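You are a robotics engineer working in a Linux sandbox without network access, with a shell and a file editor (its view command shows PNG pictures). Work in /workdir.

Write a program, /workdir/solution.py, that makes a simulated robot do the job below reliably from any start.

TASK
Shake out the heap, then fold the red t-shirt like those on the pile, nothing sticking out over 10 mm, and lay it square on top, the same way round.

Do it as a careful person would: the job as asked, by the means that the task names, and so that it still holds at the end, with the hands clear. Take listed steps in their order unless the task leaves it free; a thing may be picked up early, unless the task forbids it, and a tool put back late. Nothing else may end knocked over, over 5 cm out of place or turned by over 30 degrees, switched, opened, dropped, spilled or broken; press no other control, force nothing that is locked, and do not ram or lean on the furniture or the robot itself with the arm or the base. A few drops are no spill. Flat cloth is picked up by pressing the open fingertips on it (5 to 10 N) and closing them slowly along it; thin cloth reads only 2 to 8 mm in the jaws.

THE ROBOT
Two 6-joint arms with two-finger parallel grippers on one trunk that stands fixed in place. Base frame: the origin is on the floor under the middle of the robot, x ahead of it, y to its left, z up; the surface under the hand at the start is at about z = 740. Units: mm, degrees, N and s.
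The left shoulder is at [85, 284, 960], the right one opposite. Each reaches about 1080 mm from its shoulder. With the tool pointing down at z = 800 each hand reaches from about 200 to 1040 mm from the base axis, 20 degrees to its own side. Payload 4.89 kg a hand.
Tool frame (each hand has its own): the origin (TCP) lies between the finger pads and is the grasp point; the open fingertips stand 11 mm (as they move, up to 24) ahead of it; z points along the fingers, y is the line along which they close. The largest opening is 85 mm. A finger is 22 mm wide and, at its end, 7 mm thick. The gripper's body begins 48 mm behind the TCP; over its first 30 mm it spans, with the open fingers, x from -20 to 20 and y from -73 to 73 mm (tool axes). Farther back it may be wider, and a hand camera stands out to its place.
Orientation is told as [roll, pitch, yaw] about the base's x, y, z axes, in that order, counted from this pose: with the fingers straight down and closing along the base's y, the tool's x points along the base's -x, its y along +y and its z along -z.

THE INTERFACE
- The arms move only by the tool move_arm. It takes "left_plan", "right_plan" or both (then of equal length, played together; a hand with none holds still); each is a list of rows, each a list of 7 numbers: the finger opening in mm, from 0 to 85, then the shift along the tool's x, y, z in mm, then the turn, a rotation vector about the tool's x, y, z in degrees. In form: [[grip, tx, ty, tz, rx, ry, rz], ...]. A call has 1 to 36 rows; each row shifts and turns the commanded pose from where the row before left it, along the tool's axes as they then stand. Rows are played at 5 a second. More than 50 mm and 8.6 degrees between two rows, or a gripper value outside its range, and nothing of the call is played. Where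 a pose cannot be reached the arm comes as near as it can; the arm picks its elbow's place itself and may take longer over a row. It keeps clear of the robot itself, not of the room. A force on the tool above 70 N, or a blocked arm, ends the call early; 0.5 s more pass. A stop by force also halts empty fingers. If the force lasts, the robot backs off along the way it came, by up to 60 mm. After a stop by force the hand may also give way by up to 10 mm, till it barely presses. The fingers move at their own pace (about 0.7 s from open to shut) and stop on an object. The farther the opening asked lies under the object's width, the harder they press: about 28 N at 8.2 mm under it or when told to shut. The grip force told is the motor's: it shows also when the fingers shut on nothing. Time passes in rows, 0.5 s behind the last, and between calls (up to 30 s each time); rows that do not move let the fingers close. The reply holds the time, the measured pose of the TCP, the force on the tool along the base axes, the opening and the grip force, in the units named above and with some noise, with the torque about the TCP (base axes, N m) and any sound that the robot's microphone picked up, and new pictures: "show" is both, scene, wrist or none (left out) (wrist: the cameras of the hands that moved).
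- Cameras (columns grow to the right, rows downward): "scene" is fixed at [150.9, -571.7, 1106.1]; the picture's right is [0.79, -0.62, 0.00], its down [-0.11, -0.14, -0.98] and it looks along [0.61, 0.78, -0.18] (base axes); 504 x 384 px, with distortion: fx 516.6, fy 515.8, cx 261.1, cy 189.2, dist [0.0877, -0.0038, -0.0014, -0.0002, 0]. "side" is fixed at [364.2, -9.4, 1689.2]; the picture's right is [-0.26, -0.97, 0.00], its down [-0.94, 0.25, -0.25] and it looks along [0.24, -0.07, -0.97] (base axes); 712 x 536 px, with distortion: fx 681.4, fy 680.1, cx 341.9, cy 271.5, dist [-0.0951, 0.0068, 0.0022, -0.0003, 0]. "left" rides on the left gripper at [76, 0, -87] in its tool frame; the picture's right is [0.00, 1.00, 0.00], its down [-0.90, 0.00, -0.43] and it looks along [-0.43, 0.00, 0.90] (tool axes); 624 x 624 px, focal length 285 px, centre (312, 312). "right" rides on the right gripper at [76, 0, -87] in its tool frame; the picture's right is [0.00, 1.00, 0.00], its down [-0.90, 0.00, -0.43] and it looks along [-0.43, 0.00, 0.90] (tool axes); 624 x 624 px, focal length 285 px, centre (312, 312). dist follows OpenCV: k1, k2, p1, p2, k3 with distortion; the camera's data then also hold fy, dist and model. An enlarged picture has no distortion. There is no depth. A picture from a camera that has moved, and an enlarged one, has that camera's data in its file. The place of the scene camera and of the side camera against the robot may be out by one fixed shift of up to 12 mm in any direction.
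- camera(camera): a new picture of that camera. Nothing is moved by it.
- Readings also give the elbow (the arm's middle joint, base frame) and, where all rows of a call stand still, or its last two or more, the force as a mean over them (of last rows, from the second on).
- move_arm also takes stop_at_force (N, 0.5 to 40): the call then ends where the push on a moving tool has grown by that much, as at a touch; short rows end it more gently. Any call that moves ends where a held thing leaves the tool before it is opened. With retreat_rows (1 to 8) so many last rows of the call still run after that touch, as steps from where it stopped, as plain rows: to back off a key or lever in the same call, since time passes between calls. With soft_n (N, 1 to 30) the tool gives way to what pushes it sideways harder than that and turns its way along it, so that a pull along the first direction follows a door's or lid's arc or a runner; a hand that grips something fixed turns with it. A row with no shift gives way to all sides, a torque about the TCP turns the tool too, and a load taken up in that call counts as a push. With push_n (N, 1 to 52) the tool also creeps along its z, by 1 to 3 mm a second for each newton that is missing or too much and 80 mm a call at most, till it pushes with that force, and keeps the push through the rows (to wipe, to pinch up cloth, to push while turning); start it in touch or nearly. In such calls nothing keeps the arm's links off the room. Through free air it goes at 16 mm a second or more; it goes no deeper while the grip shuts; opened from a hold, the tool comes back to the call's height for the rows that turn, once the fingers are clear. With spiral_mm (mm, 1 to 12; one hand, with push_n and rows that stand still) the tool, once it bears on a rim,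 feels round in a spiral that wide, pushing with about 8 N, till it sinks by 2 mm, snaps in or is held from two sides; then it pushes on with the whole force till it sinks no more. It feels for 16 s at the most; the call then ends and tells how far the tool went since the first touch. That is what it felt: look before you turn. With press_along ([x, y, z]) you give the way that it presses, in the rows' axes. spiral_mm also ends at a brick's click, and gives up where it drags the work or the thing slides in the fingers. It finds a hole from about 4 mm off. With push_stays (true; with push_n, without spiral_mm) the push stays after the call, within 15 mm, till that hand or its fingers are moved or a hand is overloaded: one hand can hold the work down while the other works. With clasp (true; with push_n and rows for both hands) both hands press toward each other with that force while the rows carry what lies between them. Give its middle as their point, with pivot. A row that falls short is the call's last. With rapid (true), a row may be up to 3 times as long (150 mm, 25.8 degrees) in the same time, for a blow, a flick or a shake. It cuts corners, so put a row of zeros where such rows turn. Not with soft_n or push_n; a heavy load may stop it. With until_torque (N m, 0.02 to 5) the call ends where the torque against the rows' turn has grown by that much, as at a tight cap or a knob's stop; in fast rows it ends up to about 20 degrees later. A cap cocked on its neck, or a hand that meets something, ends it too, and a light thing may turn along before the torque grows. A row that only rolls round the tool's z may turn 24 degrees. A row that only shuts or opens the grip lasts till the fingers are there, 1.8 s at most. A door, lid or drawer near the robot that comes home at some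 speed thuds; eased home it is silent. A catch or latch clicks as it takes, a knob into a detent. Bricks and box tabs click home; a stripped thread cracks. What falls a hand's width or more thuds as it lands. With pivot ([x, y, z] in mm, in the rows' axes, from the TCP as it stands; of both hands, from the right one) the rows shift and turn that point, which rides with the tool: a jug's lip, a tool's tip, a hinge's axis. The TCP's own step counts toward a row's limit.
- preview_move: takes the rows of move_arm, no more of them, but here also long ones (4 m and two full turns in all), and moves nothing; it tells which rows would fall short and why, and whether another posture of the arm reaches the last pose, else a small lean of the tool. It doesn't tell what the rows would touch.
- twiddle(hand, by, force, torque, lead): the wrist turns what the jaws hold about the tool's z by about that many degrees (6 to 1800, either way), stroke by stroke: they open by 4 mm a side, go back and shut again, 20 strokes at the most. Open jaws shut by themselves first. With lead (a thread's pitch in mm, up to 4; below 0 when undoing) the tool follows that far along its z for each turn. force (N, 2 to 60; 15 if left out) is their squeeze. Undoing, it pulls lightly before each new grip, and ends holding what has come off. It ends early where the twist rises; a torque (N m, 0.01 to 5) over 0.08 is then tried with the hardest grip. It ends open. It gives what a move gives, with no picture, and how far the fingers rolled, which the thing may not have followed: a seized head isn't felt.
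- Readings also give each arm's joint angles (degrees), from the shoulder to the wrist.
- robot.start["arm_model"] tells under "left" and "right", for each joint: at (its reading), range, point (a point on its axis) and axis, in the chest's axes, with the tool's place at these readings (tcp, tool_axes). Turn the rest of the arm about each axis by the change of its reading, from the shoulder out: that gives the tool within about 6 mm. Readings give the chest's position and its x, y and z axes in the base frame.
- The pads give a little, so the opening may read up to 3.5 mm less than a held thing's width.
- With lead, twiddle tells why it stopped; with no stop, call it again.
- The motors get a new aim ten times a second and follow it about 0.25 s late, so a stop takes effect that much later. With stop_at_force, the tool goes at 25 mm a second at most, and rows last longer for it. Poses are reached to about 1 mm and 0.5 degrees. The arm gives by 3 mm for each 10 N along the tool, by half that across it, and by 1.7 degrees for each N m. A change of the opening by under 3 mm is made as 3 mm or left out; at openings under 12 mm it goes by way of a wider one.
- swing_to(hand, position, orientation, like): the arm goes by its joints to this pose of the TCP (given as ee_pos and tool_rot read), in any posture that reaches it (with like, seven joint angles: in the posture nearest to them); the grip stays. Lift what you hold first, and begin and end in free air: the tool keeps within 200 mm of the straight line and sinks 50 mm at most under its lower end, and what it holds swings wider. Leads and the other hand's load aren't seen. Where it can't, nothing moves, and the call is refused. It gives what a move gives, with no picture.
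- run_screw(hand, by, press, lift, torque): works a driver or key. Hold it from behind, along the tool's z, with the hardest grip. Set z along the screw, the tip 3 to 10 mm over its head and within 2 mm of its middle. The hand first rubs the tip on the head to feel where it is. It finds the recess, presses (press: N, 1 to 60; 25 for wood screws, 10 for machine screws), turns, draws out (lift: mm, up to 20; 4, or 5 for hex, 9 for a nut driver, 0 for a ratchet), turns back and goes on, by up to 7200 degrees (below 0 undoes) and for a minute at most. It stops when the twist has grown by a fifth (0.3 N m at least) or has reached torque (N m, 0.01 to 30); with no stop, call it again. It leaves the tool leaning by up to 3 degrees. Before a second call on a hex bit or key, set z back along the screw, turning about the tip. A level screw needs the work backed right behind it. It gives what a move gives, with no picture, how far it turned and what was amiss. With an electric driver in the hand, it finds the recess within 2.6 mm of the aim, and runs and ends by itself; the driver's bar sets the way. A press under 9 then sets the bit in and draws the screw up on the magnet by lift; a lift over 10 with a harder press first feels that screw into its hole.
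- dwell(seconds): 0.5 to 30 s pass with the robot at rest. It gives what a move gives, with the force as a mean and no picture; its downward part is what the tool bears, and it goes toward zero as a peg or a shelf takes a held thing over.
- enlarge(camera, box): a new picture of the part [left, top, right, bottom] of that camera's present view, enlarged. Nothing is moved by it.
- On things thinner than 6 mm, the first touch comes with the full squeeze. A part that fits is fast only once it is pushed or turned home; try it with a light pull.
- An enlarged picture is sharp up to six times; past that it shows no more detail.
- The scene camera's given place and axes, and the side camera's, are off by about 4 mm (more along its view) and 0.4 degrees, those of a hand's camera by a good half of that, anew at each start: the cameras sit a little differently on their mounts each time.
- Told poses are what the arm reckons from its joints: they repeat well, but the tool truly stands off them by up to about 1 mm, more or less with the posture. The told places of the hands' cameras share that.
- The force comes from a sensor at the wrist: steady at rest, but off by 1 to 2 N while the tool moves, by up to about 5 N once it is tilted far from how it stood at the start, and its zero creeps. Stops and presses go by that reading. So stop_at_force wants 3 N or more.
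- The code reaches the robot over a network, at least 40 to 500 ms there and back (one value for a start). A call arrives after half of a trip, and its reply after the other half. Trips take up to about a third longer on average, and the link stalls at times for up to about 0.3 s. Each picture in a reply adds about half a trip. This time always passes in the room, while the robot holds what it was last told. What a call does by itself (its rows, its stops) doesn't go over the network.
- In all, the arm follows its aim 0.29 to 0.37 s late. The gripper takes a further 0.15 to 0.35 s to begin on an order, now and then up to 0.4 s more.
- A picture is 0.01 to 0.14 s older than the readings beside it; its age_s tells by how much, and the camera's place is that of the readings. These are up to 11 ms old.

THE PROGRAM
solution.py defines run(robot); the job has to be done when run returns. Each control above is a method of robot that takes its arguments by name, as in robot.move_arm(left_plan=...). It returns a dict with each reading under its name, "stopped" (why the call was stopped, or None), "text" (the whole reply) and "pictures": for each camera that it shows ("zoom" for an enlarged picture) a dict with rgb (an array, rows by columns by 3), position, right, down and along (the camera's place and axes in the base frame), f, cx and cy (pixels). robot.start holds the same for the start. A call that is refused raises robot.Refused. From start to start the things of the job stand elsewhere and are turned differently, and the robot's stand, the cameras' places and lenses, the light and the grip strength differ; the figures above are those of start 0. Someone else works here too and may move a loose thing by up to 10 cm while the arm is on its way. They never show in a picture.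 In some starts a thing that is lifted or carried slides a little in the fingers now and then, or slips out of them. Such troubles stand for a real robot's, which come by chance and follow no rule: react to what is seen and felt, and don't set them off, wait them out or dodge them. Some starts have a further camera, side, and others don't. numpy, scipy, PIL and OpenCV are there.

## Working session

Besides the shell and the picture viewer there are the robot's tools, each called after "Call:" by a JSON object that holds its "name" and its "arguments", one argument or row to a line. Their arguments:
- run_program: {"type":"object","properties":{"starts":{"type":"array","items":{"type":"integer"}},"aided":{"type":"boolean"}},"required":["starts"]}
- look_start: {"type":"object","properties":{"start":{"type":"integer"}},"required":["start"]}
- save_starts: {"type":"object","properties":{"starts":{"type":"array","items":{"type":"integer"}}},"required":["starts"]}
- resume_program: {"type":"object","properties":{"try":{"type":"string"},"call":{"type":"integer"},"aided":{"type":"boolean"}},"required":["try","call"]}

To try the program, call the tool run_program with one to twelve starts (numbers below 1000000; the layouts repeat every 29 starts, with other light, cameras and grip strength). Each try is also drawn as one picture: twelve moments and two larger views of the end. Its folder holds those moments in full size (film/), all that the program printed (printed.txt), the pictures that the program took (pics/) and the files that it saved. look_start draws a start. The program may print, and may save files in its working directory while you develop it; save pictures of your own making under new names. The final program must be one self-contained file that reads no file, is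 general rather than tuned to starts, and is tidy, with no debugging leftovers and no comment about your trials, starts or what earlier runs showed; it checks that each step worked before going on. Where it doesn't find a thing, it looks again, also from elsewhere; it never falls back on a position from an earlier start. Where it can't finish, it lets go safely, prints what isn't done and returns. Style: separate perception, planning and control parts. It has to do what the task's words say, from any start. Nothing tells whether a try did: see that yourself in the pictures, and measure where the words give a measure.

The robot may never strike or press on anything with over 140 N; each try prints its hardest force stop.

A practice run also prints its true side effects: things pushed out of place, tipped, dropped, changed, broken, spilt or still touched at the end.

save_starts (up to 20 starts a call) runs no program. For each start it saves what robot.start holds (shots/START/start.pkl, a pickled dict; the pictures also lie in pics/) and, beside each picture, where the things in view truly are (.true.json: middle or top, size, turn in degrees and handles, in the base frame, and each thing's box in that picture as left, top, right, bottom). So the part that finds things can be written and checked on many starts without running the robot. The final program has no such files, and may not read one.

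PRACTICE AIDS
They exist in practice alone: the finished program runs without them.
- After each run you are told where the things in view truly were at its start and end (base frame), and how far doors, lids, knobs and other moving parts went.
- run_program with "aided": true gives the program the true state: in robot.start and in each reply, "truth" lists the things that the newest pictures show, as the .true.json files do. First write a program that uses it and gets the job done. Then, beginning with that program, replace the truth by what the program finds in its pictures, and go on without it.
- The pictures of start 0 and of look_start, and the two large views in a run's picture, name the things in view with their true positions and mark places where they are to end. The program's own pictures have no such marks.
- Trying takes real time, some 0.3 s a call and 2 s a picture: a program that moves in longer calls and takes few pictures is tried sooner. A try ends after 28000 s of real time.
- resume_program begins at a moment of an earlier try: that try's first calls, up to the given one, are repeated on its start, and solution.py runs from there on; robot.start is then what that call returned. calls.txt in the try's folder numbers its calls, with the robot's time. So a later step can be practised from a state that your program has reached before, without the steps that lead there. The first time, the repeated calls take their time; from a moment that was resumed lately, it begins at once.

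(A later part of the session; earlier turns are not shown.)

```bash
cd /workdir; cat src/c_planning.py
```

```text
# ======================================================================================
# Planning
# ======================================================================================

@dataclass(frozen=True)
class Hold:
    """A pinch across an edge: one finger so deep on the cloth, the other outside.

    On many layers the hand leans outward, so that the outer finger still reaches down.
    """
    edge: np.ndarray
    inward: np.ndarray
    depth: float = 22.0
    opening: float = 32.0
    lean: float = 0.0
    z: float = TABLE + 5

    @property
    def point(self):
        return self.edge + self.depth * self.inward

    @property
    def drag(self):
        """How the closing fingers draw the whole shirt along."""
        return (2 - self.opening / 2) * self.inward

    def pose(self):
        middle = self.point - self.opening / 2 * self.inward
        return Pose(at(middle, self.z), heading(self.inward) - 90, -self.lean * self.inward, self.opening)

    def is_clear(self, room):
        """Whether the fingers keep off the other things on the table."""
        return room.on_table([self.point, self.point - self.opening * self.inward]).min() > 16


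def assign(tracks):
    """Share tracks out to the hands.  Returns ({hand: poses}, margin); below 0 it can't be done."""
    options = {}
    for (number, track), hand, flip in itertools.product(enumerate(tracks), HANDS, range(-540, 541, 180)):
        if max(abs(pose.yaw + flip) for pose in track) > 235:
            continue
        poses = [within_reach(hand, pose.but(yaw=pose.yaw + flip), level_fingers=k == 0)
                 for k, pose in enumerate(track)]
        postures = [Posture(hand, pose) for pose in poses]
        margin = min(min(10 * p.reach, 10 * p.from_trunk, 4 * p.twist, 4 * p.above_table) for p in postures)
        strain = [np.subtract(a.lean, b.lean) for a, b in zip(poses, track)]
        cost = (abs(strain[0] @ toward(poses[0].yaw + 90)) * 4 + length(strain[0]) + length(strain[-1]) / 2
                + abs(poses[0].yaw) / 15)
        options.setdefault((number, hand), []).append((poses, postures, margin, cost))
    best = (-np.inf, {}, -1000.0)
    for hands in itertools.permutations(HANDS, len(tracks)):
        for choice in itertools.product(*[options.get(key, []) for key in enumerate(hands)]):
            margin = min(option[2] for option in choice)
            if len(choice) == 2:
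                margin = min([margin] + [a.gap(b) for a, b in zip(choice[0][1], choice[1][1])])
            worth = min(margin, 70) + 5 * min(margin, 10) - sum(option[3] for option in choice)
            if worth > best[0]:
                best = (worth, {hand: option[0] for hand, option in zip(hands, choice)}, margin)
    return best[1:]


def lookout(hand, target, height):
    """A pose from which the hand's camera looks down on the target, a little from its own side."""
    ideal = target + np.array([-0.07 * height, 140.0 * SIDE[hand]])
    for retreat in range(0, 700, 15):
        place = ideal + retreat * unit(ARM_BASE[hand][:2] - ideal)
        off = np.degrees(np.arctan2(target - place, height))
        lean = -np.array([off[0] - 4, off[1] - np.clip(off[1], -14, 14)])
        pose = Pose(np.zeros(3), 0.0, lean, 85.0)
        pose = pose.but(tip=at(place, TABLE + height) - pose.axes() @ [76, 0, -111])
        if Posture(hand, pose).reach > 20:
            break
    return within_reach(hand, pose)


def arm_distance(hand, points):
    return np.linalg.norm(points - ARM_BASE[hand][:2], axis=-1)


@dataclass(frozen=True)
class Spread:
    """One round of lifting, shaking and laying the shirt out by drawing it over the table.

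    The footprint is how it will lie: u is the way it is drawn, the holds end at u = 0, v = offsets.
    """
    kind: str
    holds: tuple
    offsets: tuple
    footprint: np.ndarray
    angles: tuple

    @property
    def drop(self):
        return float(-self.footprint[:, 0].min())


DRAW = 100.0


def sites(room, spread):
    """For each direction the best place to lay the shirt out, the best first."""
    outline = trace(spread.footprint, 18.0)[0]
    swept = np.vstack([outline - [DRAW * part, 0] for part in (0.5, 1.0)])
    outline = np.vstack([outline] + [outline.mean(axis=0) * (1 - part) + part * outline[::5] for part in (0.3, 0.65)])
    places = WORKSPACE.xy[::4, ::4][room.table[::4, ::4] > 10][:, None]
    found = []
    for angle, penalty in spread.angles:
        turn = Frame(np.zeros(2), angle)
        points = places + turn.world(outline)
        clearance = np.minimum(room.on_table(points).min(axis=1),
                               room.over_table(places + turn.world(swept)).min(axis=1) + 15)
        cost = penalty - np.minimum(clearance, 45) - 2 * np.minimum(clearance, 15)
        cost += np.maximum(340 - points[..., 0].min(axis=1), 0)
        distances = np.array([arm_distance(hand, points) for hand in HANDS])
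        cost += 0.5 * np.maximum(distances.min(axis=0).max(axis=1) - 850, 0)
        cost += 0.5 * np.maximum(330 - distances.min(axis=(0, 2)), 0)
        if len(spread.holds) == 2:
            cost += 0.15 * np.maximum(distances.max(axis=(0, 2)) - 880, 0)
        start = places[:, 0] - (spread.drop + DRAW) * turn.u
        cost += 0.4 * np.maximum(275 - start[:, 0], 0)
        cost += 0.3 * np.maximum(np.min([arm_distance(hand, start) for hand in HANDS], axis=0) - 820, 0)
        found.append((cost.min(), Frame(places[cost.argmin(), 0], angle)))
    return [frame for _, frame in sorted(found, key=lambda item: item[0])]


def spread_tracks(spread, site, offsets):
    """Key poses of each hold: pinch, lift, hang over the site, start of the draw, down."""
    points = np.array([hold.point for hold in spread.holds])
    ends = site.world([(0, offset) for offset in offsets])
    if len(points) == 2:
        turn = wrap(heading(ends[0] - ends[1]) - heading(points[0] - points[1]))
    else:
        turn = wrap(site.angle - heading(spread.holds[0].inward), 180)
    high = TABLE + spread.drop + 55
    middle = site.world((-spread.drop / 2, 0))
    draw = spread.drop + DRAW
    while min(site.world((-draw, offset))[0] for offset in offsets) < 290:
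        draw -= 5
    tracks = []
    for hold, end in zip(spread.holds, ends):
        pinch = hold.pose()
        hanging = end - site.origin
        halfway = Frame(np.zeros(2), -turn / 2).world(hanging)
        yaw = pinch.yaw + turn
        if spread.kind in ("ends", "sleeves"):
            yaw += np.clip(wrap(heading(-hanging) - heading(hold.inward) - turn), -60, 60)
        track = [pinch, Pose(pinch.tip + 70 * UP, pinch.yaw),
                 Pose(at((points.mean(axis=0) + middle) / 2 + halfway, high - 40), (pinch.yaw + yaw) / 2),
                 Pose(at(middle + hanging, high), yaw),
                 Pose(at(end - draw * site.u, TABLE + spread.drop + 12), yaw),
                 Pose(at(end - (spread.drop - 65) * site.u, TABLE + spread.drop - 65), yaw),
                 Pose(at(end - 45 * site.u, TABLE + 48), yaw, 12 * site.u),
                 Pose(at(end, TABLE + 16), yaw, 25 * site.u)]
        tracks.append(track)
    return tracks


def plan_spread(room, spread):
    """Returns ({hand: key poses}, site), or None if the arms can't do this round anywhere."""
    orders = [spread.offsets] + ([spread.offsets[::-1]] if spread.kind == "hem" else [])
    for site, offsets in itertools.product(sites(room, spread)[:6], orders):
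        plan, margin = assign(spread_tracks(spread, site, offsets))
        if margin > 8:
            return plan, site
    return None


def fan(*middles, spread=30, step=10):
    return tuple((middle + off, 0.3 * abs(off)) for middle in middles for off in range(-spread, spread + 1, step))


def tip_hold(cloth, tip):
    """A hold on a point that sticks out, the jaws closing toward the cloth behind it."""
    near = cloth.points[np.linalg.norm(cloth.points - tip, axis=1) < 35]
    return Hold(tip, unit(near.mean(axis=0) - tip), 26, 36)


def cuff_hold(cuff):
    return Hold(cuff.origin, -cuff.u, 18, 30)


def corner_hold(cloth, corner, outward, sideways, inset=15.0, **size):
    """A hold across the edge that faces outward, next to the corner it makes with the sideways edge."""
    side = cloth.edge_along(corner - 22 * outward - 40 * sideways, sideways)
    return Hold(cloth.edge_along(side - inset * sideways - 15 * outward, outward), -outward, **size)


def hem_spread(cloth, corners):
    """Take the hem by its corners and draw the shirt out away from the robot."""
    across = unit(corners[0] - corners[1])
    outward = np.array([across[1], -across[0]])
    holds = tuple(corner_hold(cloth, corner, outward, side * across) for corner, side in zip(corners, (1, -1)))
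    slack = np.clip(2 * HEM[1] - 6 - length(corners[0] - corners[1]), 0, 30)
    half = (length(holds[0].point - holds[1].point) + slack) / 2
    return Spread("hem", holds, (half, -half), PATTERN - [HEM[0] - holds[0].depth, 0], fan(0))


def single_spread(hold):
    footprint = np.array([(20, 45), (-425, 110), (-425, -110), (20, -45)], float)
    return Spread("single", (hold,), (0.0,), footprint, fan(0, 180, spread=45, step=15))


def pair_spread(kind, holds):
    """Take both ends of the shirt, the first one to the left, and draw it out toward the robot."""
    half = np.clip(length(holds[0].point - holds[1].point) + 14, 260, 385) / 2
    footprint = np.array([(25, half + 20), (-90, half + 10), (-110, 160), (-260, 150), (-260, -150),
                          (-110, -160), (-90, -half - 10), (25, -half - 20)], float)
    return Spread(kind, tuple(holds), (-half, half), footprint, fan(180))


def end_hold(cloth, direction):
    """A hold on the end of the shirt in a direction, and whether that end is a sleeve."""
    tip = cloth.farthest(direction)
    cuffs = [cuff for cuff in find_cuffs(cloth) if length(tip - cuff.origin) < 70]
    return (cuff_hold(cuffs[0]), True) if cuffs else (tip_hold(cloth, tip), False)


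def sleeve_holds(fit):
    """Holds on the sleeves of a shirt whose yoke lies open: the wearer's right one first."""
    cloth, holds = fit.cloth, []
    for side in (1, -1) if cloth.print is None else (-1, 1):
        expected = fit.frame.world(on_side((140, 208), side))
        cuffs = [cuff for cuff in find_cuffs(cloth) if length(cuff.origin - expected) < 60]
        near = cloth.outline[np.linalg.norm(cloth.outline - expected, axis=1) < 100]
        if not len(near):
            return None
        tip = near[np.argmax(near @ (0.5 * fit.frame.u + side * fit.frame.v))]
        holds.append(cuff_hold(cuffs[0]) if cuffs else tip_hold(cloth, tip))
    return holds


def heap_holds(cloth):
    """Holds by which a heap may be lifted: cuffs first, then the points that stick out most."""
    middle = cloth.points.mean(axis=0)
    radii = np.linalg.norm(cloth.outline - middle, axis=1)
    peaks = np.nonzero(radii == ndimage.maximum_filter1d(radii, 41, mode="wrap"))[0]
    return ([cuff_hold(cuff) for cuff in find_cuffs(cloth)]
            + [tip_hold(cloth, cloth.outline[k]) for k in sorted(peaks, key=lambda k: -radii[k])])


def middle_hold(cloth, pile):
    """A pinch into the midst of the cloth, on the pile if it lies there."""
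    depth = cloth.grid.depth(cloth.mask)
    on_pile = np.abs(pile.frame.local(cloth.grid.xy)).max(axis=-1) < pile.width / 2 - 25
    place = cloth.grid.xy[np.unravel_index(np.argmax(depth + 500 * (on_pile & (depth > 18))), depth.shape)]
    return Hold(place - (0, 20), toward(90), 40, 40, z=(pile.top if pile.distance(place) < 30 else TABLE) + 10)


def streak(history, *kinds):
    """The kinds of the latest rounds, as far back as they are among these."""
    return list(itertools.takewhile(lambda kind: kind in kinds, (kind for kind, _ in reversed(history))))


def next_spreads(fit, room, pile, history):
    """The rounds that may open the shirt further, the best first.  History holds (kind, site) of those done.

    Drawn out by one cuff it shows the other; drawn out by both it shows its hem; drawn out by the
    hem it lies flat.
    """
    cloth, rounds = fit.cloth, []
    corners, singles = find_hem(cloth), len(streak(history, "single"))
    holds = heap_holds(cloth)
    if corners and cloth.print is None and len(streak(history, "hem")) < 2:
        rounds.append(hem_spread(cloth, corners))
    if singles:
        drawn = history[-1][1].u
        (first, _), (second, is_cuff) = end_hold(cloth, drawn), end_hold(cloth, -drawn)
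        if is_cuff or singles > 1:
            rounds.append(pair_spread("ends", (first, second)))
        holds.insert(0, second)
    elif fit.shows_yoke() and (sleeves := sleeve_holds(fit)):
        if "sleeves" not in streak(history, "sleeves", "hem", "ends"):
            rounds.append(pair_spread("sleeves", sleeves))
        holds.insert(0, sleeves[0])
    rounds += [single_spread(hold) for hold in holds]
    return ([spread for spread in rounds if all(hold.is_clear(room) for hold in spread.holds)]
            + [single_spread(middle_hold(cloth, pile))])


def fold_track(hold, goal, height, end_z, lean=35.0):
    """Carry a held edge over in an arc and set it down at the goal."""
    pinch = hold.pose()
    start, way = pinch.tip[:2], unit(goal - hold.point)
    track = [pinch]
    for part, rise, tilt in ((0.14, 0.5, 0.0), (0.32, 0.88, 0.1), (0.5, 1.0, 0.3), (0.7, 0.88, 0.6),
                             (0.88, 0.5, 0.9), (1.0, 0.0, 1.0)):
        z = pinch.tip[2] + part * (end_z - pinch.tip[2]) + rise * height
        track.append(Pose(at(start + part * (goal - start), z), pinch.yaw, tilt * lean * way))
    return track


VARIANT = dict(hinge=174, u=84, inset=14, depth=24, lean=5, sweep=30, over=24, taut=3)
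HEM_TAPER = 9.0


def side_holds(cloth, frame, side):
    """Holds on the sleeve and on the hem of one side; None for an end that is folded in already."""
    outward = side * frame.v
    level = cloth.end(frame, side * 60) - 16
    sleeve, hem = cloth.half_width(frame, VARIANT["u"], side), cloth.half_width(frame, level, side)
    return [Hold(frame.world((VARIANT["u"], side * min(VARIANT["hinge"] + 14, sleeve + 8))), -outward, 28, 28) if sleeve > 145 else None,
            Hold(frame.world((level, side * hem)), -outward, 19, 28) if hem > 120 else None]


def ready_to_fold(fit, room, history):
    """Whether the shirt was just laid out flat on its face, its collar toward the robot, with room round it."""
    laid = len(streak(history, "hem"))
    if not laid or not fit.lies_flat() or fit.cloth.print is not None or abs(fit.frame.angle) > 45:
        return False
    holds = [hold for side in (1, -1) for hold in side_holds(fit.cloth, fit.frame, side)]
    return all(holds) and (laid > 1 or all(hold.is_clear(room) for hold in holds))


def side_fold_tracks(cloth, frame, side, half_width):
    """Fold one side onto the back, the sleeve turned back on it.

    The hem end is made narrower, as it will lie under the other half.
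    """
    own, opposite = (cloth.half_width(frame, 345, sign) for sign in (side, -side))
    narrow = half_width - HEM_TAPER
    hem_fold = narrow + np.clip(narrow - opposite if opposite < 115 else (own - opposite) / 2, -10, 10)
    tracks = []
    for hold, fold, z in zip(side_holds(cloth, frame, side), (half_width + 1, hem_fold - 6), (TABLE + 21, TABLE + 17)):
        if hold:
            radius = side * frame.local(hold.point)[1] - fold
            goal = hold.point + hold.drag + (2 * radius - 5) * hold.inward
            tracks.append(fold_track(hold, goal, min(radius + 5, 0.6 * radius + 20), z))
    return tracks


def side_errors(cloth, frame, side, half_width):
    """By how much a folded side is too wide, at places along it."""
    return np.array([cloth.half_width(frame, u, side) - half_width + HEM_TAPER * (u - 40) / 330
                     for u in range(40, 371, 10)])


def half_fold_tracks(cloth, frame, misses):
    """Bring the shoulders over to the hem, so that the front lies on top and hides the rest."""
    hem = max(cloth.end(frame, v) for v in (-60, 0, 60))
    middle = (cloth.half_width(frame, hem - 40, 1) - cloth.half_width(frame, hem - 40, -1)) / 2
    depth = VARIANT["depth"] + 2 * misses
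    holds = [corner_hold(cloth, frame.world(on_side(SHOULDER, side)), -frame.u, side * frame.v, VARIANT["inset"],
                         depth=depth, opening=depth + 10, lean=VARIANT["lean"]) for side in (1, -1)]
    held = frame.local([hold.point for hold in holds])
    shift = middle - held[:, 1].mean()
    return [fold_track(hold, frame.world((hem + VARIANT["over"] - u, v + shift)) + hold.drag, 115, TABLE + 26)
            for hold, (u, v) in zip(holds, held)]


def transfer_tracks(packet, pile, goal, height):
    """Take the packet by all its layers beside the shoulders and draw it to the goal at a height."""
    frame, level = packet.frame, packet.length / 2 - 48
    turn = wrap(goal.angle - frame.angle)
    drop = level + packet.length / 2
    clear = pile.top + drop + 30
    lean, floor = (11, pile.top) if length(frame.origin - pile.frame.origin) < 170 else (16, TABLE)
    tracks = []
    for side in (1, -1):
        edge = packet.cloth.edge_along(frame.world((level, 0)), side * frame.v)
        hold = Hold(edge, -side * frame.v, 30, 46, lean, floor + 8)
        pinch = hold.pose()
        v = frame.local(hold.point)[1] + VARIANT["taut"] * side

        def over_goal(u, z, lean):
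            return Pose(at(goal.world((u, v)), z), pinch.yaw + turn, lean * side * goal.v)

        tracks.append([pinch,
                       Pose(at(frame.world((level - 15, v)), floor + 80), pinch.yaw, 22 * side * frame.v),
                       Pose(at(frame.world((level - 70, v)), clear), pinch.yaw, 25 * side * frame.v),
                       over_goal(-packet.length / 2 - 8, clear, 25),
                       over_goal(-packet.length / 2 + 17, height + drop - 15, 25),
                       over_goal(level - 38, height + 62, 30),
                       over_goal(level + 7, height + 18, 35)])
    return tracks
```

```bash
cd /workdir; cat src/d_control.py src/e_task.py
```

```text
# ======================================================================================
# Control
# ======================================================================================

EMPTY_JAWS, FULL_JAWS = 1.0, 14.0


class Mishap(Exception):
    """A step didn't go as planned."""


class Missed(Mishap):
    """The cloth wasn't taken; it still lies as it did, though perhaps elsewhere."""


class Slipped(Mishap):
    """The cloth slid out of a hand."""


class Hands:
    """Moves the two hands along poses and keeps their latest readings."""

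    def __init__(self, robot):
        self.robot, self.reading = robot, robot.start
        self.grip = {hand: 85.0 for hand in HANDS}

    def pose(self, hand):
        axes = Rotation.from_euler("xyz", self.reading[hand + "_tool_rot"], degrees=True).as_matrix() @ POINTING_DOWN
        tip = np.array(self.reading[hand + "_ee_pos"], float) + FINGERTIP * axes[:, 2]
        back = -axes[:, 2]
        lean = unit(back[:2]) * np.degrees(np.arccos(np.clip(back[2], -1, 1)))
        yaw = heading(Rotation.from_rotvec([lean[1], -lean[0], 0], degrees=True).apply(-axes[:, 0]))
        bearing = arm_heading(hand, tip + TOOL_LENGTH * back)
        return Pose(tip, bearing + wrap(yaw - bearing), lean, self.grip[hand])

    @staticmethod
    def row(start, goal):
        axes = start.axes()
        turn = Rotation.from_matrix(axes.T @ goal.axes()).as_rotvec(degrees=True)
        return [float(value) for value in (goal.grip, *(axes.T @ (goal.tcp() - start.tcp())), *turn)]

    def split(self, keys, step):
        """Steps through the key poses, short enough for one row each; the hands keep in time."""
        here = {hand: self.pose(hand) for hand in keys}
        paths = {hand: [] for hand in keys}
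        for k in range(max(len(poses) for poses in keys.values())):
            goal = {hand: poses[min(k, len(poses) - 1)] for hand, poses in keys.items()}
            rows = np.array([self.row(here[hand], goal[hand]) for hand in keys])
            turn = max(abs(goal[hand].yaw - here[hand].yaw) for hand in keys)
            count = int(np.ceil(max(0.5, np.linalg.norm(rows[:, 1:4], axis=1).max() / step,
                                    np.linalg.norm(rows[:, 4:], axis=1).max() / 8, turn / 8)))
            for hand in keys:
                paths[hand] += [here[hand].blend(goal[hand], (n + 1) / count) for n in range(count)]
            here = goal
        return paths

    def play(self, paths, **options):
        """Play one pose a row; raises Mishap if the hands don't get to the end."""
        for first in range(0, len(next(iter(paths.values()))), 36):
            part = {hand: path[first:first + 36] for hand, path in paths.items()}
            plans = {hand + "_plan": [self.row(a, b) for a, b in zip([self.pose(hand)] + path, path)]
                     for hand, path in part.items()}
            try:
                self.reading = self.robot.move_arm(**plans, **options)
            except self.robot.Refused as refusal:
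                raise Mishap(f"a move was refused ({refusal})") from refusal
            self.grip.update({hand: path[-1].grip for hand, path in part.items()})
            stop = self.reading["stopped"]
            if stop:
                raise (Slipped if "left the tool" in stop else Mishap)(stop)
            if "push_n" not in options and any(length(self.pose(hand).tip - path[-1].tip) > 20
                                               for hand, path in part.items()):
                raise Mishap("a hand fell short of its goal")

    def move(self, keys, step=46.0, rest=0, **options):
        paths = self.split(keys, step)
        paths = self.split({hand: [within_reach(hand, pose, spare=4.0) for pose in path]
                            for hand, path in paths.items()}, 49.0)
        self.play({hand: path + path[-1:] * rest for hand, path in paths.items()}, **options)

    def least_gap(self, keys):
        paths = self.split(keys, 46.0)
        count = len(next(iter(paths.values())))
        return min(Posture("left", paths["left"][k] if "left" in paths else self.pose("left")).gap(
            Posture("right", paths["right"][k] if "right" in paths else self.pose("right"))) for k in range(count))

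    def travel(self, goals, then=None, **options):
        """Bring the empty hands to their goals, above the things on the table and past each other."""
        def raised(pose, z):
            return pose.but(tip=at(pose.tip, max(pose.tip[2], z)))

        start = {hand: raised(self.pose(hand), TABLE + 110) for hand in HANDS}
        goals = {hand: goals.get(hand) or Pose(at((480, 400 * SIDE[hand]), TABLE + 380), grip=85.0) for hand in HANDS}
        apart = {hand: start[hand].blend(goals[hand], 0.5).shifted([0, 130 * SIDE[hand], 60]) for hand in HANDS}
        routes = [{hand: [start[hand], goals[hand]] for hand in HANDS},
                  {hand: [start[hand], raised(apart[hand], TABLE + 300), goals[hand]] for hand in HANDS}]
        routes += [{first: [start[first], goals[first], goals[first]],
                    other(first): [start[other(first)], start[other(first)], goals[other(first)]]} for first in HANDS]
        route = max(routes, key=lambda keys: min(self.least_gap(keys), 20))
        self.move({hand: route[hand] + (then or {}).get(hand, []) for hand in HANDS}, **options)

    def photo(self, hand):
        neighbour = Posture(other(hand), self.pose(other(hand)))
        return Photo(self.reading["pictures"][hand], neighbour, self.grip[hand] > 80)

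    def photos(self, goals):
        self.travel(goals, rest=1, show="wrist")
        return [self.photo(hand) for hand in HANDS]

    def hover(self, poses):
        """Stand above the places of a pinch; returns what each hand sees from there."""
        self.travel({hand: pose.shifted(80 * UP) for hand, pose in poses.items()}, rest=1, show="wrist")
        return {hand: self.photo(hand) for hand in poses}

    def pinch(self, poses, force=7.0):
        """Press the open fingertips on the cloth and shut them."""
        def touching(pose):
            axes = pose.axes()
            return pose.shifted(UP * (11 * abs(axes[2, 0]) + pose.grip / 2 * abs(axes[2, 1])))

        self.move({hand: [touching(pose).shifted(18 * UP), touching(pose)] for hand, pose in poses.items()})
        for rows in (4, 10):
            self.play({hand: [self.pose(hand)] * rows for hand in poses}, push_n=force)
            if all(self.reading[hand + "_force"][2] > force / 2 for hand in poses):
                break
        self.play({hand: [self.pose(hand).but(grip=0.0)] for hand in poses})
        if not all(EMPTY_JAWS <= self.reading[hand + "_width"] <= FULL_JAWS for hand in poses):
            self.release(poses)
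            raise Missed("the fingers didn't get the cloth")

    def release(self, hands, opening=26.0, stroke=None):
        """Open a little, slip the fingers out along their length, or stroke the edge flat, and rise."""
        keys = {}
        for hand in hands:
            pose = self.pose(hand).but(grip=opening)
            out = pose.shifted(-30 * pose.axes()[:, 2] if stroke is None else at(stroke, 8))
            keys[hand] = [pose, out, out.shifted(50 * UP)]
        self.move(keys, step=30)

    def shake(self, hands, direction):
        beats = [(45, 30), (45, 30), (-45, 0), (-45, 0), (45, 30), (45, 30), (0, 0), (0, 0)]
        self.play({hand: [within_reach(hand, self.pose(hand).shifted(at(along * direction, up)), spare=4.0)
                          for along, up in beats] for hand in hands}, rapid=True)

    def carry(self, plan, step, opening=26.0, stroke=None):
        """Pinch at the first pose of each hand, follow the others and let go."""
        self.pinch({hand: poses[0] for hand, poses in plan.items()})
        self.move({hand: poses[1:] for hand, poses in plan.items()}, step)
        self.release(plan, opening, stroke)

    def spread(self, plan, direction):
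        """Pinch, lift, shake, draw the cloth out over the table and let go."""
        self.pinch({hand: poses[0] for hand, poses in plan.items()})
        self.move({hand: poses[1:4] for hand, poses in plan.items()})
        self.shake(plan, direction)
        self.move({hand: poses[4:] for hand, poses in plan.items()}, 42)
        self.release(plan)

    def let_go(self, place):
        """Lay whatever the hands still hold on the table round a free place, and open them."""
        shut = [hand for hand in HANDS if self.reading[hand + "_width"] < FULL_JAWS]
        holding = {hand: self.pose(hand).but(grip=0.0) for hand in shut if self.reading[hand + "_width"] >= EMPTY_JAWS}
        middle = np.mean([pose.tip for pose in holding.values()] or [at(place, TABLE)], axis=0)
        if middle[2] > TABLE + 90:
            poses = {hand: self.pose(hand).but(grip=0.0, lean=(0.0, 0.0)) for hand in shut}
            with suppress(Mishap):
                self.move({hand: [pose.shifted(at(place, max(middle[2], TABLE + 300)) - middle),
                                  pose.shifted(at(place, TABLE + (60 if hand in holding else 260)) - middle)]
                           for hand, pose in poses.items()}, 35)
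        for _ in range(2 if shut else 0):
            with suppress(Mishap):
                return self.release(shut)


# ======================================================================================
# Task
# ======================================================================================

VANTAGES = [(560, 220, 1140, 14), (640, 200, 1140, 0), (720, 220, 1120, -14),
            (560, 480, 1160, 0), (760, 450, 1140, -10), (450, 150, 1200, 0)]
TRIES = 4
ATTEMPTS = 6
LAST_START, TIME_LIMIT = 850.0, 1250.0


class Job:
    """The steps of the job, each checked by a fresh look at the shirt."""

    def __init__(self, robot):
        self.hands = Hands(robot)
        self.room = self.pile = self.cloth = None
        self.doubted = False
        self.attempts = 0
        self.stage = "shaken out"

    @property
    def time(self):
        return self.hands.reading["t"]

    @property
    def may_start_over(self):
        return self.attempts < ATTEMPTS and self.time < LAST_START

    def demand(self, faults):
        """Give up this attempt over any fault, as long as another one can follow."""
        if faults and self.may_start_over:
            raise Mishap(" and ".join(faults))

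    # Looking

    def survey(self):
        """Look over the table until the shirt and the pile are found; returns the shirt's place."""
        photos = []
        for x, y, z, lean in VANTAGES:
            photos += self.hands.photos({hand: Pose(at((x, y * SIDE[hand]), z), 0.0, (lean, 0.0), 85.0)
                                         for hand in HANDS})
            if len(photos) < 6:
                continue
            shirt, pile = spot_shirt(photos), spot_pile(photos)
            if shirt is not None and (pile or self.pile):
                self.room = self.room or Room(bare_table(photos, shirt) | under_shirt(photos, shirt))
                if pile and self.measure_pile(pile[0]) or self.pile:
                    return shirt
        raise Mishap("the red t-shirt or the pile isn't to be seen")

    def measure_pile(self, place):
        for height in (330, 420, 500):
            photos = self.hands.photos({hand: lookout(hand, place, height) for hand in HANDS})
            pile, spotted = find_pile(photos), spot_pile(photos)
            if pile:
                self.pile = pile
                return True
            place = spotted[0] if spotted else place
        return False

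    def look(self, place, height=480, z=TABLE + 4):
        """See the whole shirt, looking elsewhere if it isn't at the place."""
        for _ in range(TRIES):
            photos = self.hands.photos({hand: lookout(hand, place, height) for hand in HANDS})
            middle = spot_shirt(photos)
            if middle is None:
                place = self.survey()
                continue
            self.cloth = Cloth(photos, middle, z)
            if self.cloth.whole:
                self.room = self.room.updated(photos, middle)
                return self.cloth
            place, height = self.cloth.middle, min(height + 70, 560)
        raise Mishap("the whole shirt doesn't come into view")

    def look_at_strip(self, frame):
        """The frame of the shirt as it lies on its face."""
        found = find_collar(self.look(frame.world((190, 0)), 450), frame.angle)
        if found is None:
            raise Mishap("the collar doesn't lie flat")
        return found

    def look_at_packet(self, frame, floor):
        return Packet(self.look(frame.origin, floor - TABLE + 320, floor + 14), frame.angle)

    # Handling

    def approach(self, plan):
        """Go above the holds and make sure that the shirt still lies there."""
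        photos = self.hands.hover({hand: poses[0] for hand, poses in plan.items()})
        moved = any(has_moved(self.cloth, photo, plan[hand][0].tip[:2]) for hand, photo in photos.items())
        self.doubted = moved and not self.doubted
        if self.doubted:
            raise Missed("the shirt lies elsewhere now")

    def spread(self, rounds):
        """Do the first of these rounds that the arms can; returns its kind and site."""
        for spread in rounds:
            planned = plan_spread(self.room, spread)
            if planned:
                plan, site = planned
                self.approach(plan)
                self.hands.spread(plan, site.u)
                self.look(site.world((-spread.drop / 2, 0)))
                return spread.kind, site
        raise Mishap("the hands can't get at the shirt")

    def carry(self, tracks, step, opening, stroke=None):
        """Move the cloth along the tracks; returns False if it wasn't taken and still lies as it did."""
        plan, margin = assign(tracks)
        if margin < -15:
            raise Mishap("the hands can't get at the shirt there")
        try:
            self.approach(plan)
            self.hands.carry(plan, step, opening, stroke)
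        except Missed:
            return False
        return True

    # Steps

    def shake_out(self):
        """Spread the shirt until it lies flat on its face; returns its frame."""
        self.stage = "shaken out"
        history, misses = [], 0
        while not ready_to_fold(fit := Fit(self.cloth), self.room, history):
            if self.time > TIME_LIMIT:
                raise Mishap("it doesn't come to lie flat")
            rounds = next_spreads(fit, self.room, self.pile, history)
            try:
                history.append(self.spread(rounds[misses // 2 % len(rounds):]))
                misses = 0
            except Missed:
                misses += 1
                self.look(self.cloth.middle)
            except Slipped:
                history = []
                self.recover()
        return find_collar(self.cloth, fit.frame.angle) or fit.frame

    def fold_sides(self, frame):
        """Fold both sides in; the second makes up for what the first came out too wide or narrow."""
        self.stage = "folded"
        half_width = self.pile.width / 2 - 1
        aim = half_width - 5
        for side in (1, -1):
            for _ in range(TRIES):
                tracks = side_fold_tracks(self.cloth, frame, side, aim)
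                if not tracks:
                    break
                self.carry(tracks, 25, 22)
                frame = self.look_at_strip(frame)
            errors = side_errors(self.cloth, frame, side, half_width)
            if np.abs(errors).max() > 22:
                self.demand(["a side isn't folded straight"])
            aim = half_width - np.clip(np.median(errors), -4, 9)
        return frame

    def fold_in_half(self, frame):
        for misses in range(TRIES):
            if self.carry(half_fold_tracks(self.cloth, frame, misses), 35, 28, VARIANT["sweep"] * frame.u if VARIANT["sweep"] else None):
                packet = self.look_at_packet(Frame(frame.world((280, 0)), frame.angle), TABLE)
                self.demand(packet.faults(self.pile))
                return packet
            frame = self.look_at_strip(frame)
        raise Mishap("the fingers don't get the shoulders")

    def move_packet(self, packet, goal, height):
        for _ in range(TRIES):
            if self.carry(transfer_tracks(packet, self.pile, goal, height), 35, 34):
                packet = self.look_at_packet(goal, height)
                self.demand(packet.faults(self.pile))
                return packet
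            packet = self.look_at_packet(packet.frame, self.cloth.z - 14)
        raise Mishap("the fingers don't get the folded shirt")

    def stack(self, packet):
        """Lay the packet on the pile; if it lies askew, take it back and lay it again."""
        self.stage = "laid on the pile"
        table = packet.frame
        for tries_left in reversed(range(TRIES - 1)):
            if not self.measure_pile(self.pile.frame.origin):
                self.survey()
            packet = self.move_packet(packet, self.pile.frame, self.pile.top)
            if packet.lies_square_on(self.pile):
                return packet.faults(self.pile)
            if tries_left:
                packet = self.move_packet(packet, table, TABLE)
        return packet.faults(self.pile) + ["it doesn't lie square on the pile"]

    def let_go(self):
        if self.room:
            self.hands.let_go(self.room.roomiest())

    def recover(self):
        """Put down what the hands hold and find the shirt again."""
        self.let_go()
        self.look(self.room.roomiest() if self.cloth else self.survey(), 480 if self.cloth else 330)

    def do(self):
        """Returns what is left undone."""
        while True:
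            self.attempts += 1
            try:
                self.recover()
                return self.stack(self.fold_in_half(self.fold_sides(self.shake_out())))
            except Mishap as mishap:
                if not self.may_start_over:
                    return [f"the shirt isn't {self.stage}: {mishap}"]
                print(f"Starting over: {mishap}.")


def run(robot):
    job = Job(robot)
    try:
        undone = job.do()
    finally:
        job.let_go()
        with suppress(Mishap):
            job.hands.travel({})
    print("Not done: " + "; ".join(undone) + "." if undone else "The shirt lies folded on the pile.")
```

```bash
cd /workdir; cat dev/e13.py dev/devlog.py dev/mk.sh dev/sum.sh dev/layouts.py; cat dev/pk.py; ls dev runs
```

```text
LAST_START=0; TIME_LIMIT=200; ATTEMPTS=1
MODE=dict()
def hem_fold_tracks(cloth,frame,hem_at):
    hem=np.mean([cloth.end(frame,v) for v in (-50,0,50)])
    middle=(cloth.half_width(frame,60,1)-cloth.half_width(frame,60,-1))/2
    holds=[corner_hold(cloth,frame.world((hem,side*cloth.half_width(frame,hem-25,side))),frame.u,side*frame.v,16,depth=22,opening=32) for side in (1,-1)]
    held=frame.local([h.point for h in holds]); shift=middle-held[:,1].mean()
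    return [fold_track(h,frame.world((hem+hem_at-u,v+shift))+h.drag,115,TABLE+26) for h,(u,v) in zip(holds,held)]
def crease_tracks(packet,pile,extra=35,depth=24,inset=22,lean=8,sides=(1,-1)):
    f,L=packet.frame,packet.length   # u toward the crease
    turn=wrap(pile.frame.angle-f.angle); drop=L-depth+8; top=pile.top; tracks=[]
    for side in sides:
        v=side*(packet.width/2-inset)
        hold=Hold(packet.cloth.edge_along(f.world((0,v)),f.u),-f.u,depth,depth+14,lean,TABLE+6); p=hold.pose()
        def here(u,z): return Pose(at(f.world((u,v)),z),p.yaw)
        def there(u,z,lean=0): return Pose(at(pile.frame.world((u,v)),top+z),p.yaw+turn,-lean*pile.frame.u)
        tracks.append([p,here(L/2-25,TABLE+75),here(0,TABLE+drop-25),here(-L/2+30,top+drop+15),
                       there(L/2+extra,drop+15),there(L/2+extra-25,drop-5),there(L/2-55,drop-50),there(-L/2+depth+35,62,15),there(-L/2+10,22,30)])
    return tracks
def open_end_tracks(packet,pile,depth=34,inset=20):
    f,L=packet.frame,packet.length
    turn=wrap(pile.frame.angle-f.angle); drop=L-depth; top=pile.top; tracks=[]
    for side in (1,-1):
        v=side*(packet.width/2-inset)
        hold=Hold(packet.cloth.edge_along(f.world((0,v)),-f.u),f.u,depth,depth+12,8,TABLE+6); p=hold.pose()
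        def here(u,z): return Pose(at(f.world((u,v)),z),p.yaw)
        def there(u,z,lean=0): return Pose(at(pile.frame.world((u,v)),top+z),p.yaw+turn,lean*pile.frame.u)
        tracks.append([p,here(-L/2+35,TABLE+75),here(0,TABLE+drop-25),here(L/2-50,top+drop+25),
                       there(-L/2-25,drop+25),there(-L/2+10,drop-15),there(L/2-depth-35,62,15),there(L/2-depth+15,22,30)])
    return tracks
def filmed(s,plan,step,opening,cuts,creep=None):
    H=s.hands; s.approach(plan); first={h:p[0] for h,p in plan.items()}
    if creep:
        def touching(pose):
            axes=pose.axes(); return pose.shifted(UP*(11*abs(axes[2,0])+pose.grip/2*abs(axes[2,1])))
        H.move({h:[touching(p).shifted(18*UP),touching(p).shifted(-4*UP)] for h,p in first.items()})
        H.play({h:[H.pose(h)]*8 for h in first},push_n=7)
        paths={}
        for h in first:
            p=H.pose(h); inward=-unit(first[h].lean); n=6; g=p.grip; slope=np.sin(np.radians(length(first[h].lean)))/2
            grips=list(np.linspace(g,12,n+1)[1:])+[0,0,0,0]; lag=[g]+grips[:-1]
            paths[h]=[p.but(grip=a).shifted(at(inward*(g-b)/2,-(g-b)*slope*0.6-1)) for a,b in zip(grips,lag)]
        H.play(paths)
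    else: H.pinch(first)
    def snap():
        c=np.mean([H.pose(h).tip for h in plan],axis=0); c[2]=(c[2]+max(TABLE,c[2]-200))/2; P=H.robot.start['pictures']['scene']
        d=c-P['position']; z=d@P['along']; x=P['cx']+P['f']*(d@P['right'])/z; y=P['cy']+P['f']*(d@P['down'])/z; r=P['f']*170/z
        try: H.robot.enlarge(camera='scene',box=[int(max(0,x-r)),int(max(0,y-r)),int(min(P['rgb'].shape[1],x+r)),int(min(P['rgb'].shape[0],y+r))])
        except Exception as e: log('nozoom',e)
    a=1
    for b in cuts:
        H.move({h:p[a:b] for h,p in plan.items()},step); a=b; snap()
    H.release(plan,opening); return snap
@_wrap(Job,'fold_sides')
def _(old,s,frame):
    global HEM_TAPER
    k=layout(s.pile); MODE.update({13:dict(v=1,hem=5),14:dict(v=1,hem=5),17:dict(v=1,hem=15),18:dict(v=1,hem=15),20:dict(v=5,hem=5),7:dict(v=5,hem=15),
        23:dict(v=3),25:dict(v=3),2:dict(v=3),1:dict(v=4,hem=0),11:dict(v=4,hem=0),12:dict(v=4,hem=0)}.get(k,dict(v=1,hem=5))); log('VARIANT',k,MODE)
    if MODE['v']==3: HEM_TAPER=4
    VARIANT.update(sweep=0,over=31)
    return old(s,frame)
@_wrap(Job,'fold_in_half')
def _(old,s,frame):
    if MODE['v']==3: return old(s,frame)
    for _ in range(3):
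        if s.carry(hem_fold_tracks(s.cloth,frame,MODE['hem']),35,28):
            p=s.look_at_packet(Frame(frame.world((100,0)),frame.angle),TABLE); return p
        frame=s.look_at_strip(frame)
    raise Mishap('no hem')
@_wrap(Job,'stack')
def _(old,s,packet):
    if MODE['v']==1: tracks,cuts=crease_tracks(packet,s.pile),(4,9)
    elif MODE['v']==5: tracks,cuts=crease_tracks(packet,s.pile,sides=(0,)),(4,9)
    elif MODE['v']==4: tracks,cuts=open_end_tracks(packet,s.pile),(4,8)
    else:
        tracks,cuts=transfer_tracks(packet,s.pile,s.pile.frame,s.pile.top),(3,7)
    plan,m=assign(tracks); log('MARGIN',m,{h:[np.round(p.lean).tolist() for p in v] for h,v in plan.items()})
    if MODE['v']==3:
        for h,v in plan.items():
            out=unit(v[0].lean); v[1:]=[p.shifted(at(-6*(out if k<2 else Frame(np.zeros(2),s.pile.frame.angle-packet.frame.angle).world(out)),0)) for k,p in enumerate(v[1:])]
    snap=filmed(s,plan,35,34,cuts,MODE['v']==3)
    p=s.look_at_packet(s.pile.frame,s.pile.top)
    return p.faults(s.pile)


import time
def log(*a):
    with open('log.txt','a') as f: print(*a,file=f)
_T=[time.time()]; _N=[0]; SHOWN=[None]
def _wrap(cls,name):
    def deco(f):
        old=getattr(cls,name); setattr(cls,name,lambda self,*a,**k:f(old,self,*a,**k))
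    return deco
@_wrap(Hands,'play')
def _(old,s,paths,**o):
    if SHOWN[0] and 'show' not in o and any(p[-1].grip==0 for p in paths.values()): o['show']=SHOWN[0]
    try: old(s,paths,**o)
    except Mishap as m: log('  MISHAP',m); raise
    finally:
        r=s.reading
        log('  move',len(next(iter(paths.values()))),*[k for k in o if k!='show'],'t',r['t'],'real %.0f'%(time.time()-_T[0]),*['%s %s %d %s e%.0f w%s %s'%(h[0],s.pose(h).tip.round().astype(int).tolist(),round(s.pose(h).yaw),np.round(s.pose(h).lean).astype(int).tolist(),length(s.pose(h).tip-v[-1].tip),r[h+'_width'],r[h+'_force']) for h,v in paths.items()]); _T[0]=time.time()
        tr=r.get('truth')
        for t in ((tr['things'] if isinstance(tr,dict) else tr) if tr else []):
            if 'red' in t['name'] and 'shirt' in t['name']: log('  TRUE',{k:t[k] for k in ('centre','own_corners','neck','lies_open','top_z')})
def dump(name,cloth,marks=(),polys=(),new=True):
    photos=cloth.photos; half=270 if cloth.area>45000 or np.ptp(cloth.outline,axis=0).max()>300 else 180
    g=Grid(cloth.middle-half,cloth.middle+half,half/270); rgb,seen=photos[0].rectify(g,cloth.z); b,s2=photos[-1].rectify(g,cloth.z)
    first=(seen&~s2)|(seen&(g.xy[...,1]>cloth.middle[1]))
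    im=np.ascontiguousarray(np.clip(np.where(first[...,None],rgb,b)[::-1,::-1,::-1]*200,0,255).astype('u1'))
    px=lambda P:np.round((539-(np.asarray(P,float)-g.low)/g.step)[...,::-1]).astype('i4')
    for P in polys: cv2.polylines(im,[px(P)],True,(255,0,0),1,cv2.LINE_AA)
    for P in marks: cv2.circle(im,tuple(int(c) for c in px(P)),4,(0,160,0),-1)
    _N[0]+=new; cv2.putText(im,'%s %s'%(name,cloth.middle.round()),(4,530),0,0.6,(160,0,160),1); cv2.imwrite('v%02d.png'%_N[0],im)
@_wrap(Job,'look')
def _(old,s,*a,**k):
    c=old(s,*a,**k); dump('t%.0f'%s.hands.reading['t'],c,polys=[s.pile.corners()] if s.pile else []); log('LOOK',_N[0],'area',c.area,'print',c.print); return c
@_wrap(Job,'approach')
def _(old,s,plan):
    dump('t%.0f'%s.hands.reading['t'],s.cloth,[p[k].tip[:2] for p in plan.values() for k in ((0,) if p[3].tip[2]>1000 else (0,-1))],[s.pile.corners()],False)
    try: old(s,plan)
    except Missed as m: log('MISSED',m); raise
@_wrap(Job,'measure_pile')
def _(old,s,*a):
    r=old(s,*a); p=s.pile
    log('PILE',r,*([p.frame.origin.round(),round(p.frame.angle,1),round(p.length),round(p.width),round(p.top)] if p else [])); return r
_ps=plan_spread
def plan_spread(room,sp):
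    r=_ps(room,sp); log('SPREAD',sp.kind,r and (list(r[0]),r[1])); return r

@_wrap(Job,'look_at_strip')
def _(old,s,*a):
    f=old(s,*a); c=s.cloth
    for sd in (1,-1): log('WIDTH',[int(c.half_width(f,u,sd)) for u in (28,45,70,100,130,160,200,240,280,320,360)],'end',[int(c.end(f,v)) for v in (-60,0,60)])
    return f
@_wrap(Job,'look_at_packet')
def _(old,s,*a):
    p=old(s,*a); P=s.pile.frame.local(p.cloth.outline)
    log('PACKET',p.frame.origin.round(),'ang %.1f L %.0f W %.0f fill %.2f out %.1f lead %.1f'%(p.frame.angle,p.length,p.width,p.cloth.area/p.length/p.width,p.sticking_out(),p.collar_lead()),p.faults(s.pile),'onpile',P.min(0).round(),P.max(0).round(),'turn %.1f'%wrap(p.frame.angle-s.pile.frame.angle),p.lies_square_on(s.pile))
    s.hands.robot.camera(camera='scene')
    return p
_print=print
def print(*a,**k):
    if 'file' not in k: log('PRINT',*a)
    _print(*a,**k)
#!/bin/bash
cd /workdir; cat src/[a-z]_*.py dev/devlog.py "$@" > solution.py; python3 -c "import ast;ast.parse(open('solution.py').read())"
#!/bin/bash
r=$1; shift; for s in "$@"; do echo == $s; grep -v "^  move" runs/${r}_start$s/log.txt | grep -v "^LOOK\|^PILE\|^MARGIN" | sed "s/Frame(origin=array//; s/it isn't//g; s/those on the pile//g; s/something sticks out at a side/out/g; s/the hem sticks out beyond the shoulders/hem/g" | awk '/^SPREAD/{printf "%s ",$2; next} /^WIDTH/{w[n++%2]=$0; next} /^PACKET/{if(n){print w[0]; print w[1]; n=0}} {print}' | cut -c1-190; done
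PILES={0: (618, -203, 17), 1: (814, -159, 25), 2: (793, -260, -27), 3: (738, -488, -36), 4: (566, -255, -35), 5: (817, -389, 12), 6: (699, -337, -12), 7: (769, -291, 31), 8: (660, -244, -4), 9: (617, -132, 17), 10: (714, -298, 2), 11: (650, -308, 11), 12: (602, -345, 29), 13: (610, -224, 5), 14: (754, -336, 29), 15: (789, -280, -34), 16: (709, -271, -1), 17: (765, -111, 10), 18: (684, -238, -11), 19: (729, -192, -21), 20: (783, -251, 3), 21: (597, -225, -12), 22: (542, -186, 18), 23: (589, -250, 23), 24: (607, -323, -3), 25: (644, -246, -37), 26: (805, -303, -31), 27: (727, -259, -5), 28: (757, -364, -1)}
def layout(pile): return min(PILES,key=lambda k:length(pile.frame.origin-PILES[k][:2])+abs(pile.frame.angle-PILES[k][2]))
import sys,re,glob,subprocess
# montage of the looks at which PACKET lines were logged: pk.py run out n starts...
run,out,n=sys.argv[1],sys.argv[2],int(sys.argv[3]); fs=[]
for s in sys.argv[4:]:
    d=f'runs/{run}_start{s}'; k=None; got=[]
    for l in open(d+'/log.txt'):
        if l.startswith('LOOK'): k=int(l.split()[1])
        if l.startswith('PACKET'): got.append(k)
    if got: fs+=[f'{d}/v{j:02d}.png' for j in ([got[0]-1]+got+got[-1:]*n)[:n]]
subprocess.run(['python3','dev/mont.py',out,'6','320']+fs)
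dev:
a.png
b.png
c.png
cam.py
common.py
crop.py
devlog.py
e1.py
e10.py
e11.py
e12.py
e13.py
e2.py
e3.py
e4.py
e5.py
e6.py
e7.py
e8.py
e9.py
fake.py
layouts.py
lib.py
lib2.py
load.py
mk.sh
mont.py
orth.py
ov.py
ov_scene0.png
ov_scene1.png
ov_side0.png
ov_side1.png
pk.py
resume.py
sleeve_track.txt
src_021
starts.py
sum.sh
t1.py
t10.py
t11.py
t12.py
t13.py
t14.py
t15.py
t16.py
t17.py
t18.py
t19.py
t2.py
t3.py
t4.py
t5.py
t6.py
t7.py
t8.py
t9.py

runs:
003_start0
004_start0
004_start13
004_start19
004_start9
005_start0
005_start13
005_start17
005_start19
005_start21
005_start22
005_start8
005_start9
006_start21
007_start21
008_start21
009_start21
010_start0
010_start1
010_start10
010_start12
010_start14
010_start2
010_start3
010_start4
010_start5
010_start6
010_start7
010_start9
011_start0
011_start22
011_start4
011_start9
012_start21
013_start0
013_start22
013_start4
013_start9
014_start0
015_start9
016_start22
017_start0
017_start21
017_start4
017_start9
018_start0
018_start22
018_start4
018_start9
019_start9
020_start9
021_start9
022_start30
022_start31
022_start34
022_start35
022_start36
022_start39
022_start40
022_start41
023_start42
023_start43
023_start44
023_start45
023_start46
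023_start47
023_start48
023_start49
023_start52
023_start53
023_start54
023_start55
024_start30
024_start31
024_start36
024_start40
024_start41
024_start42
024_start43
024_start46
024_start47
024_start49
024_start52
024_start54
```

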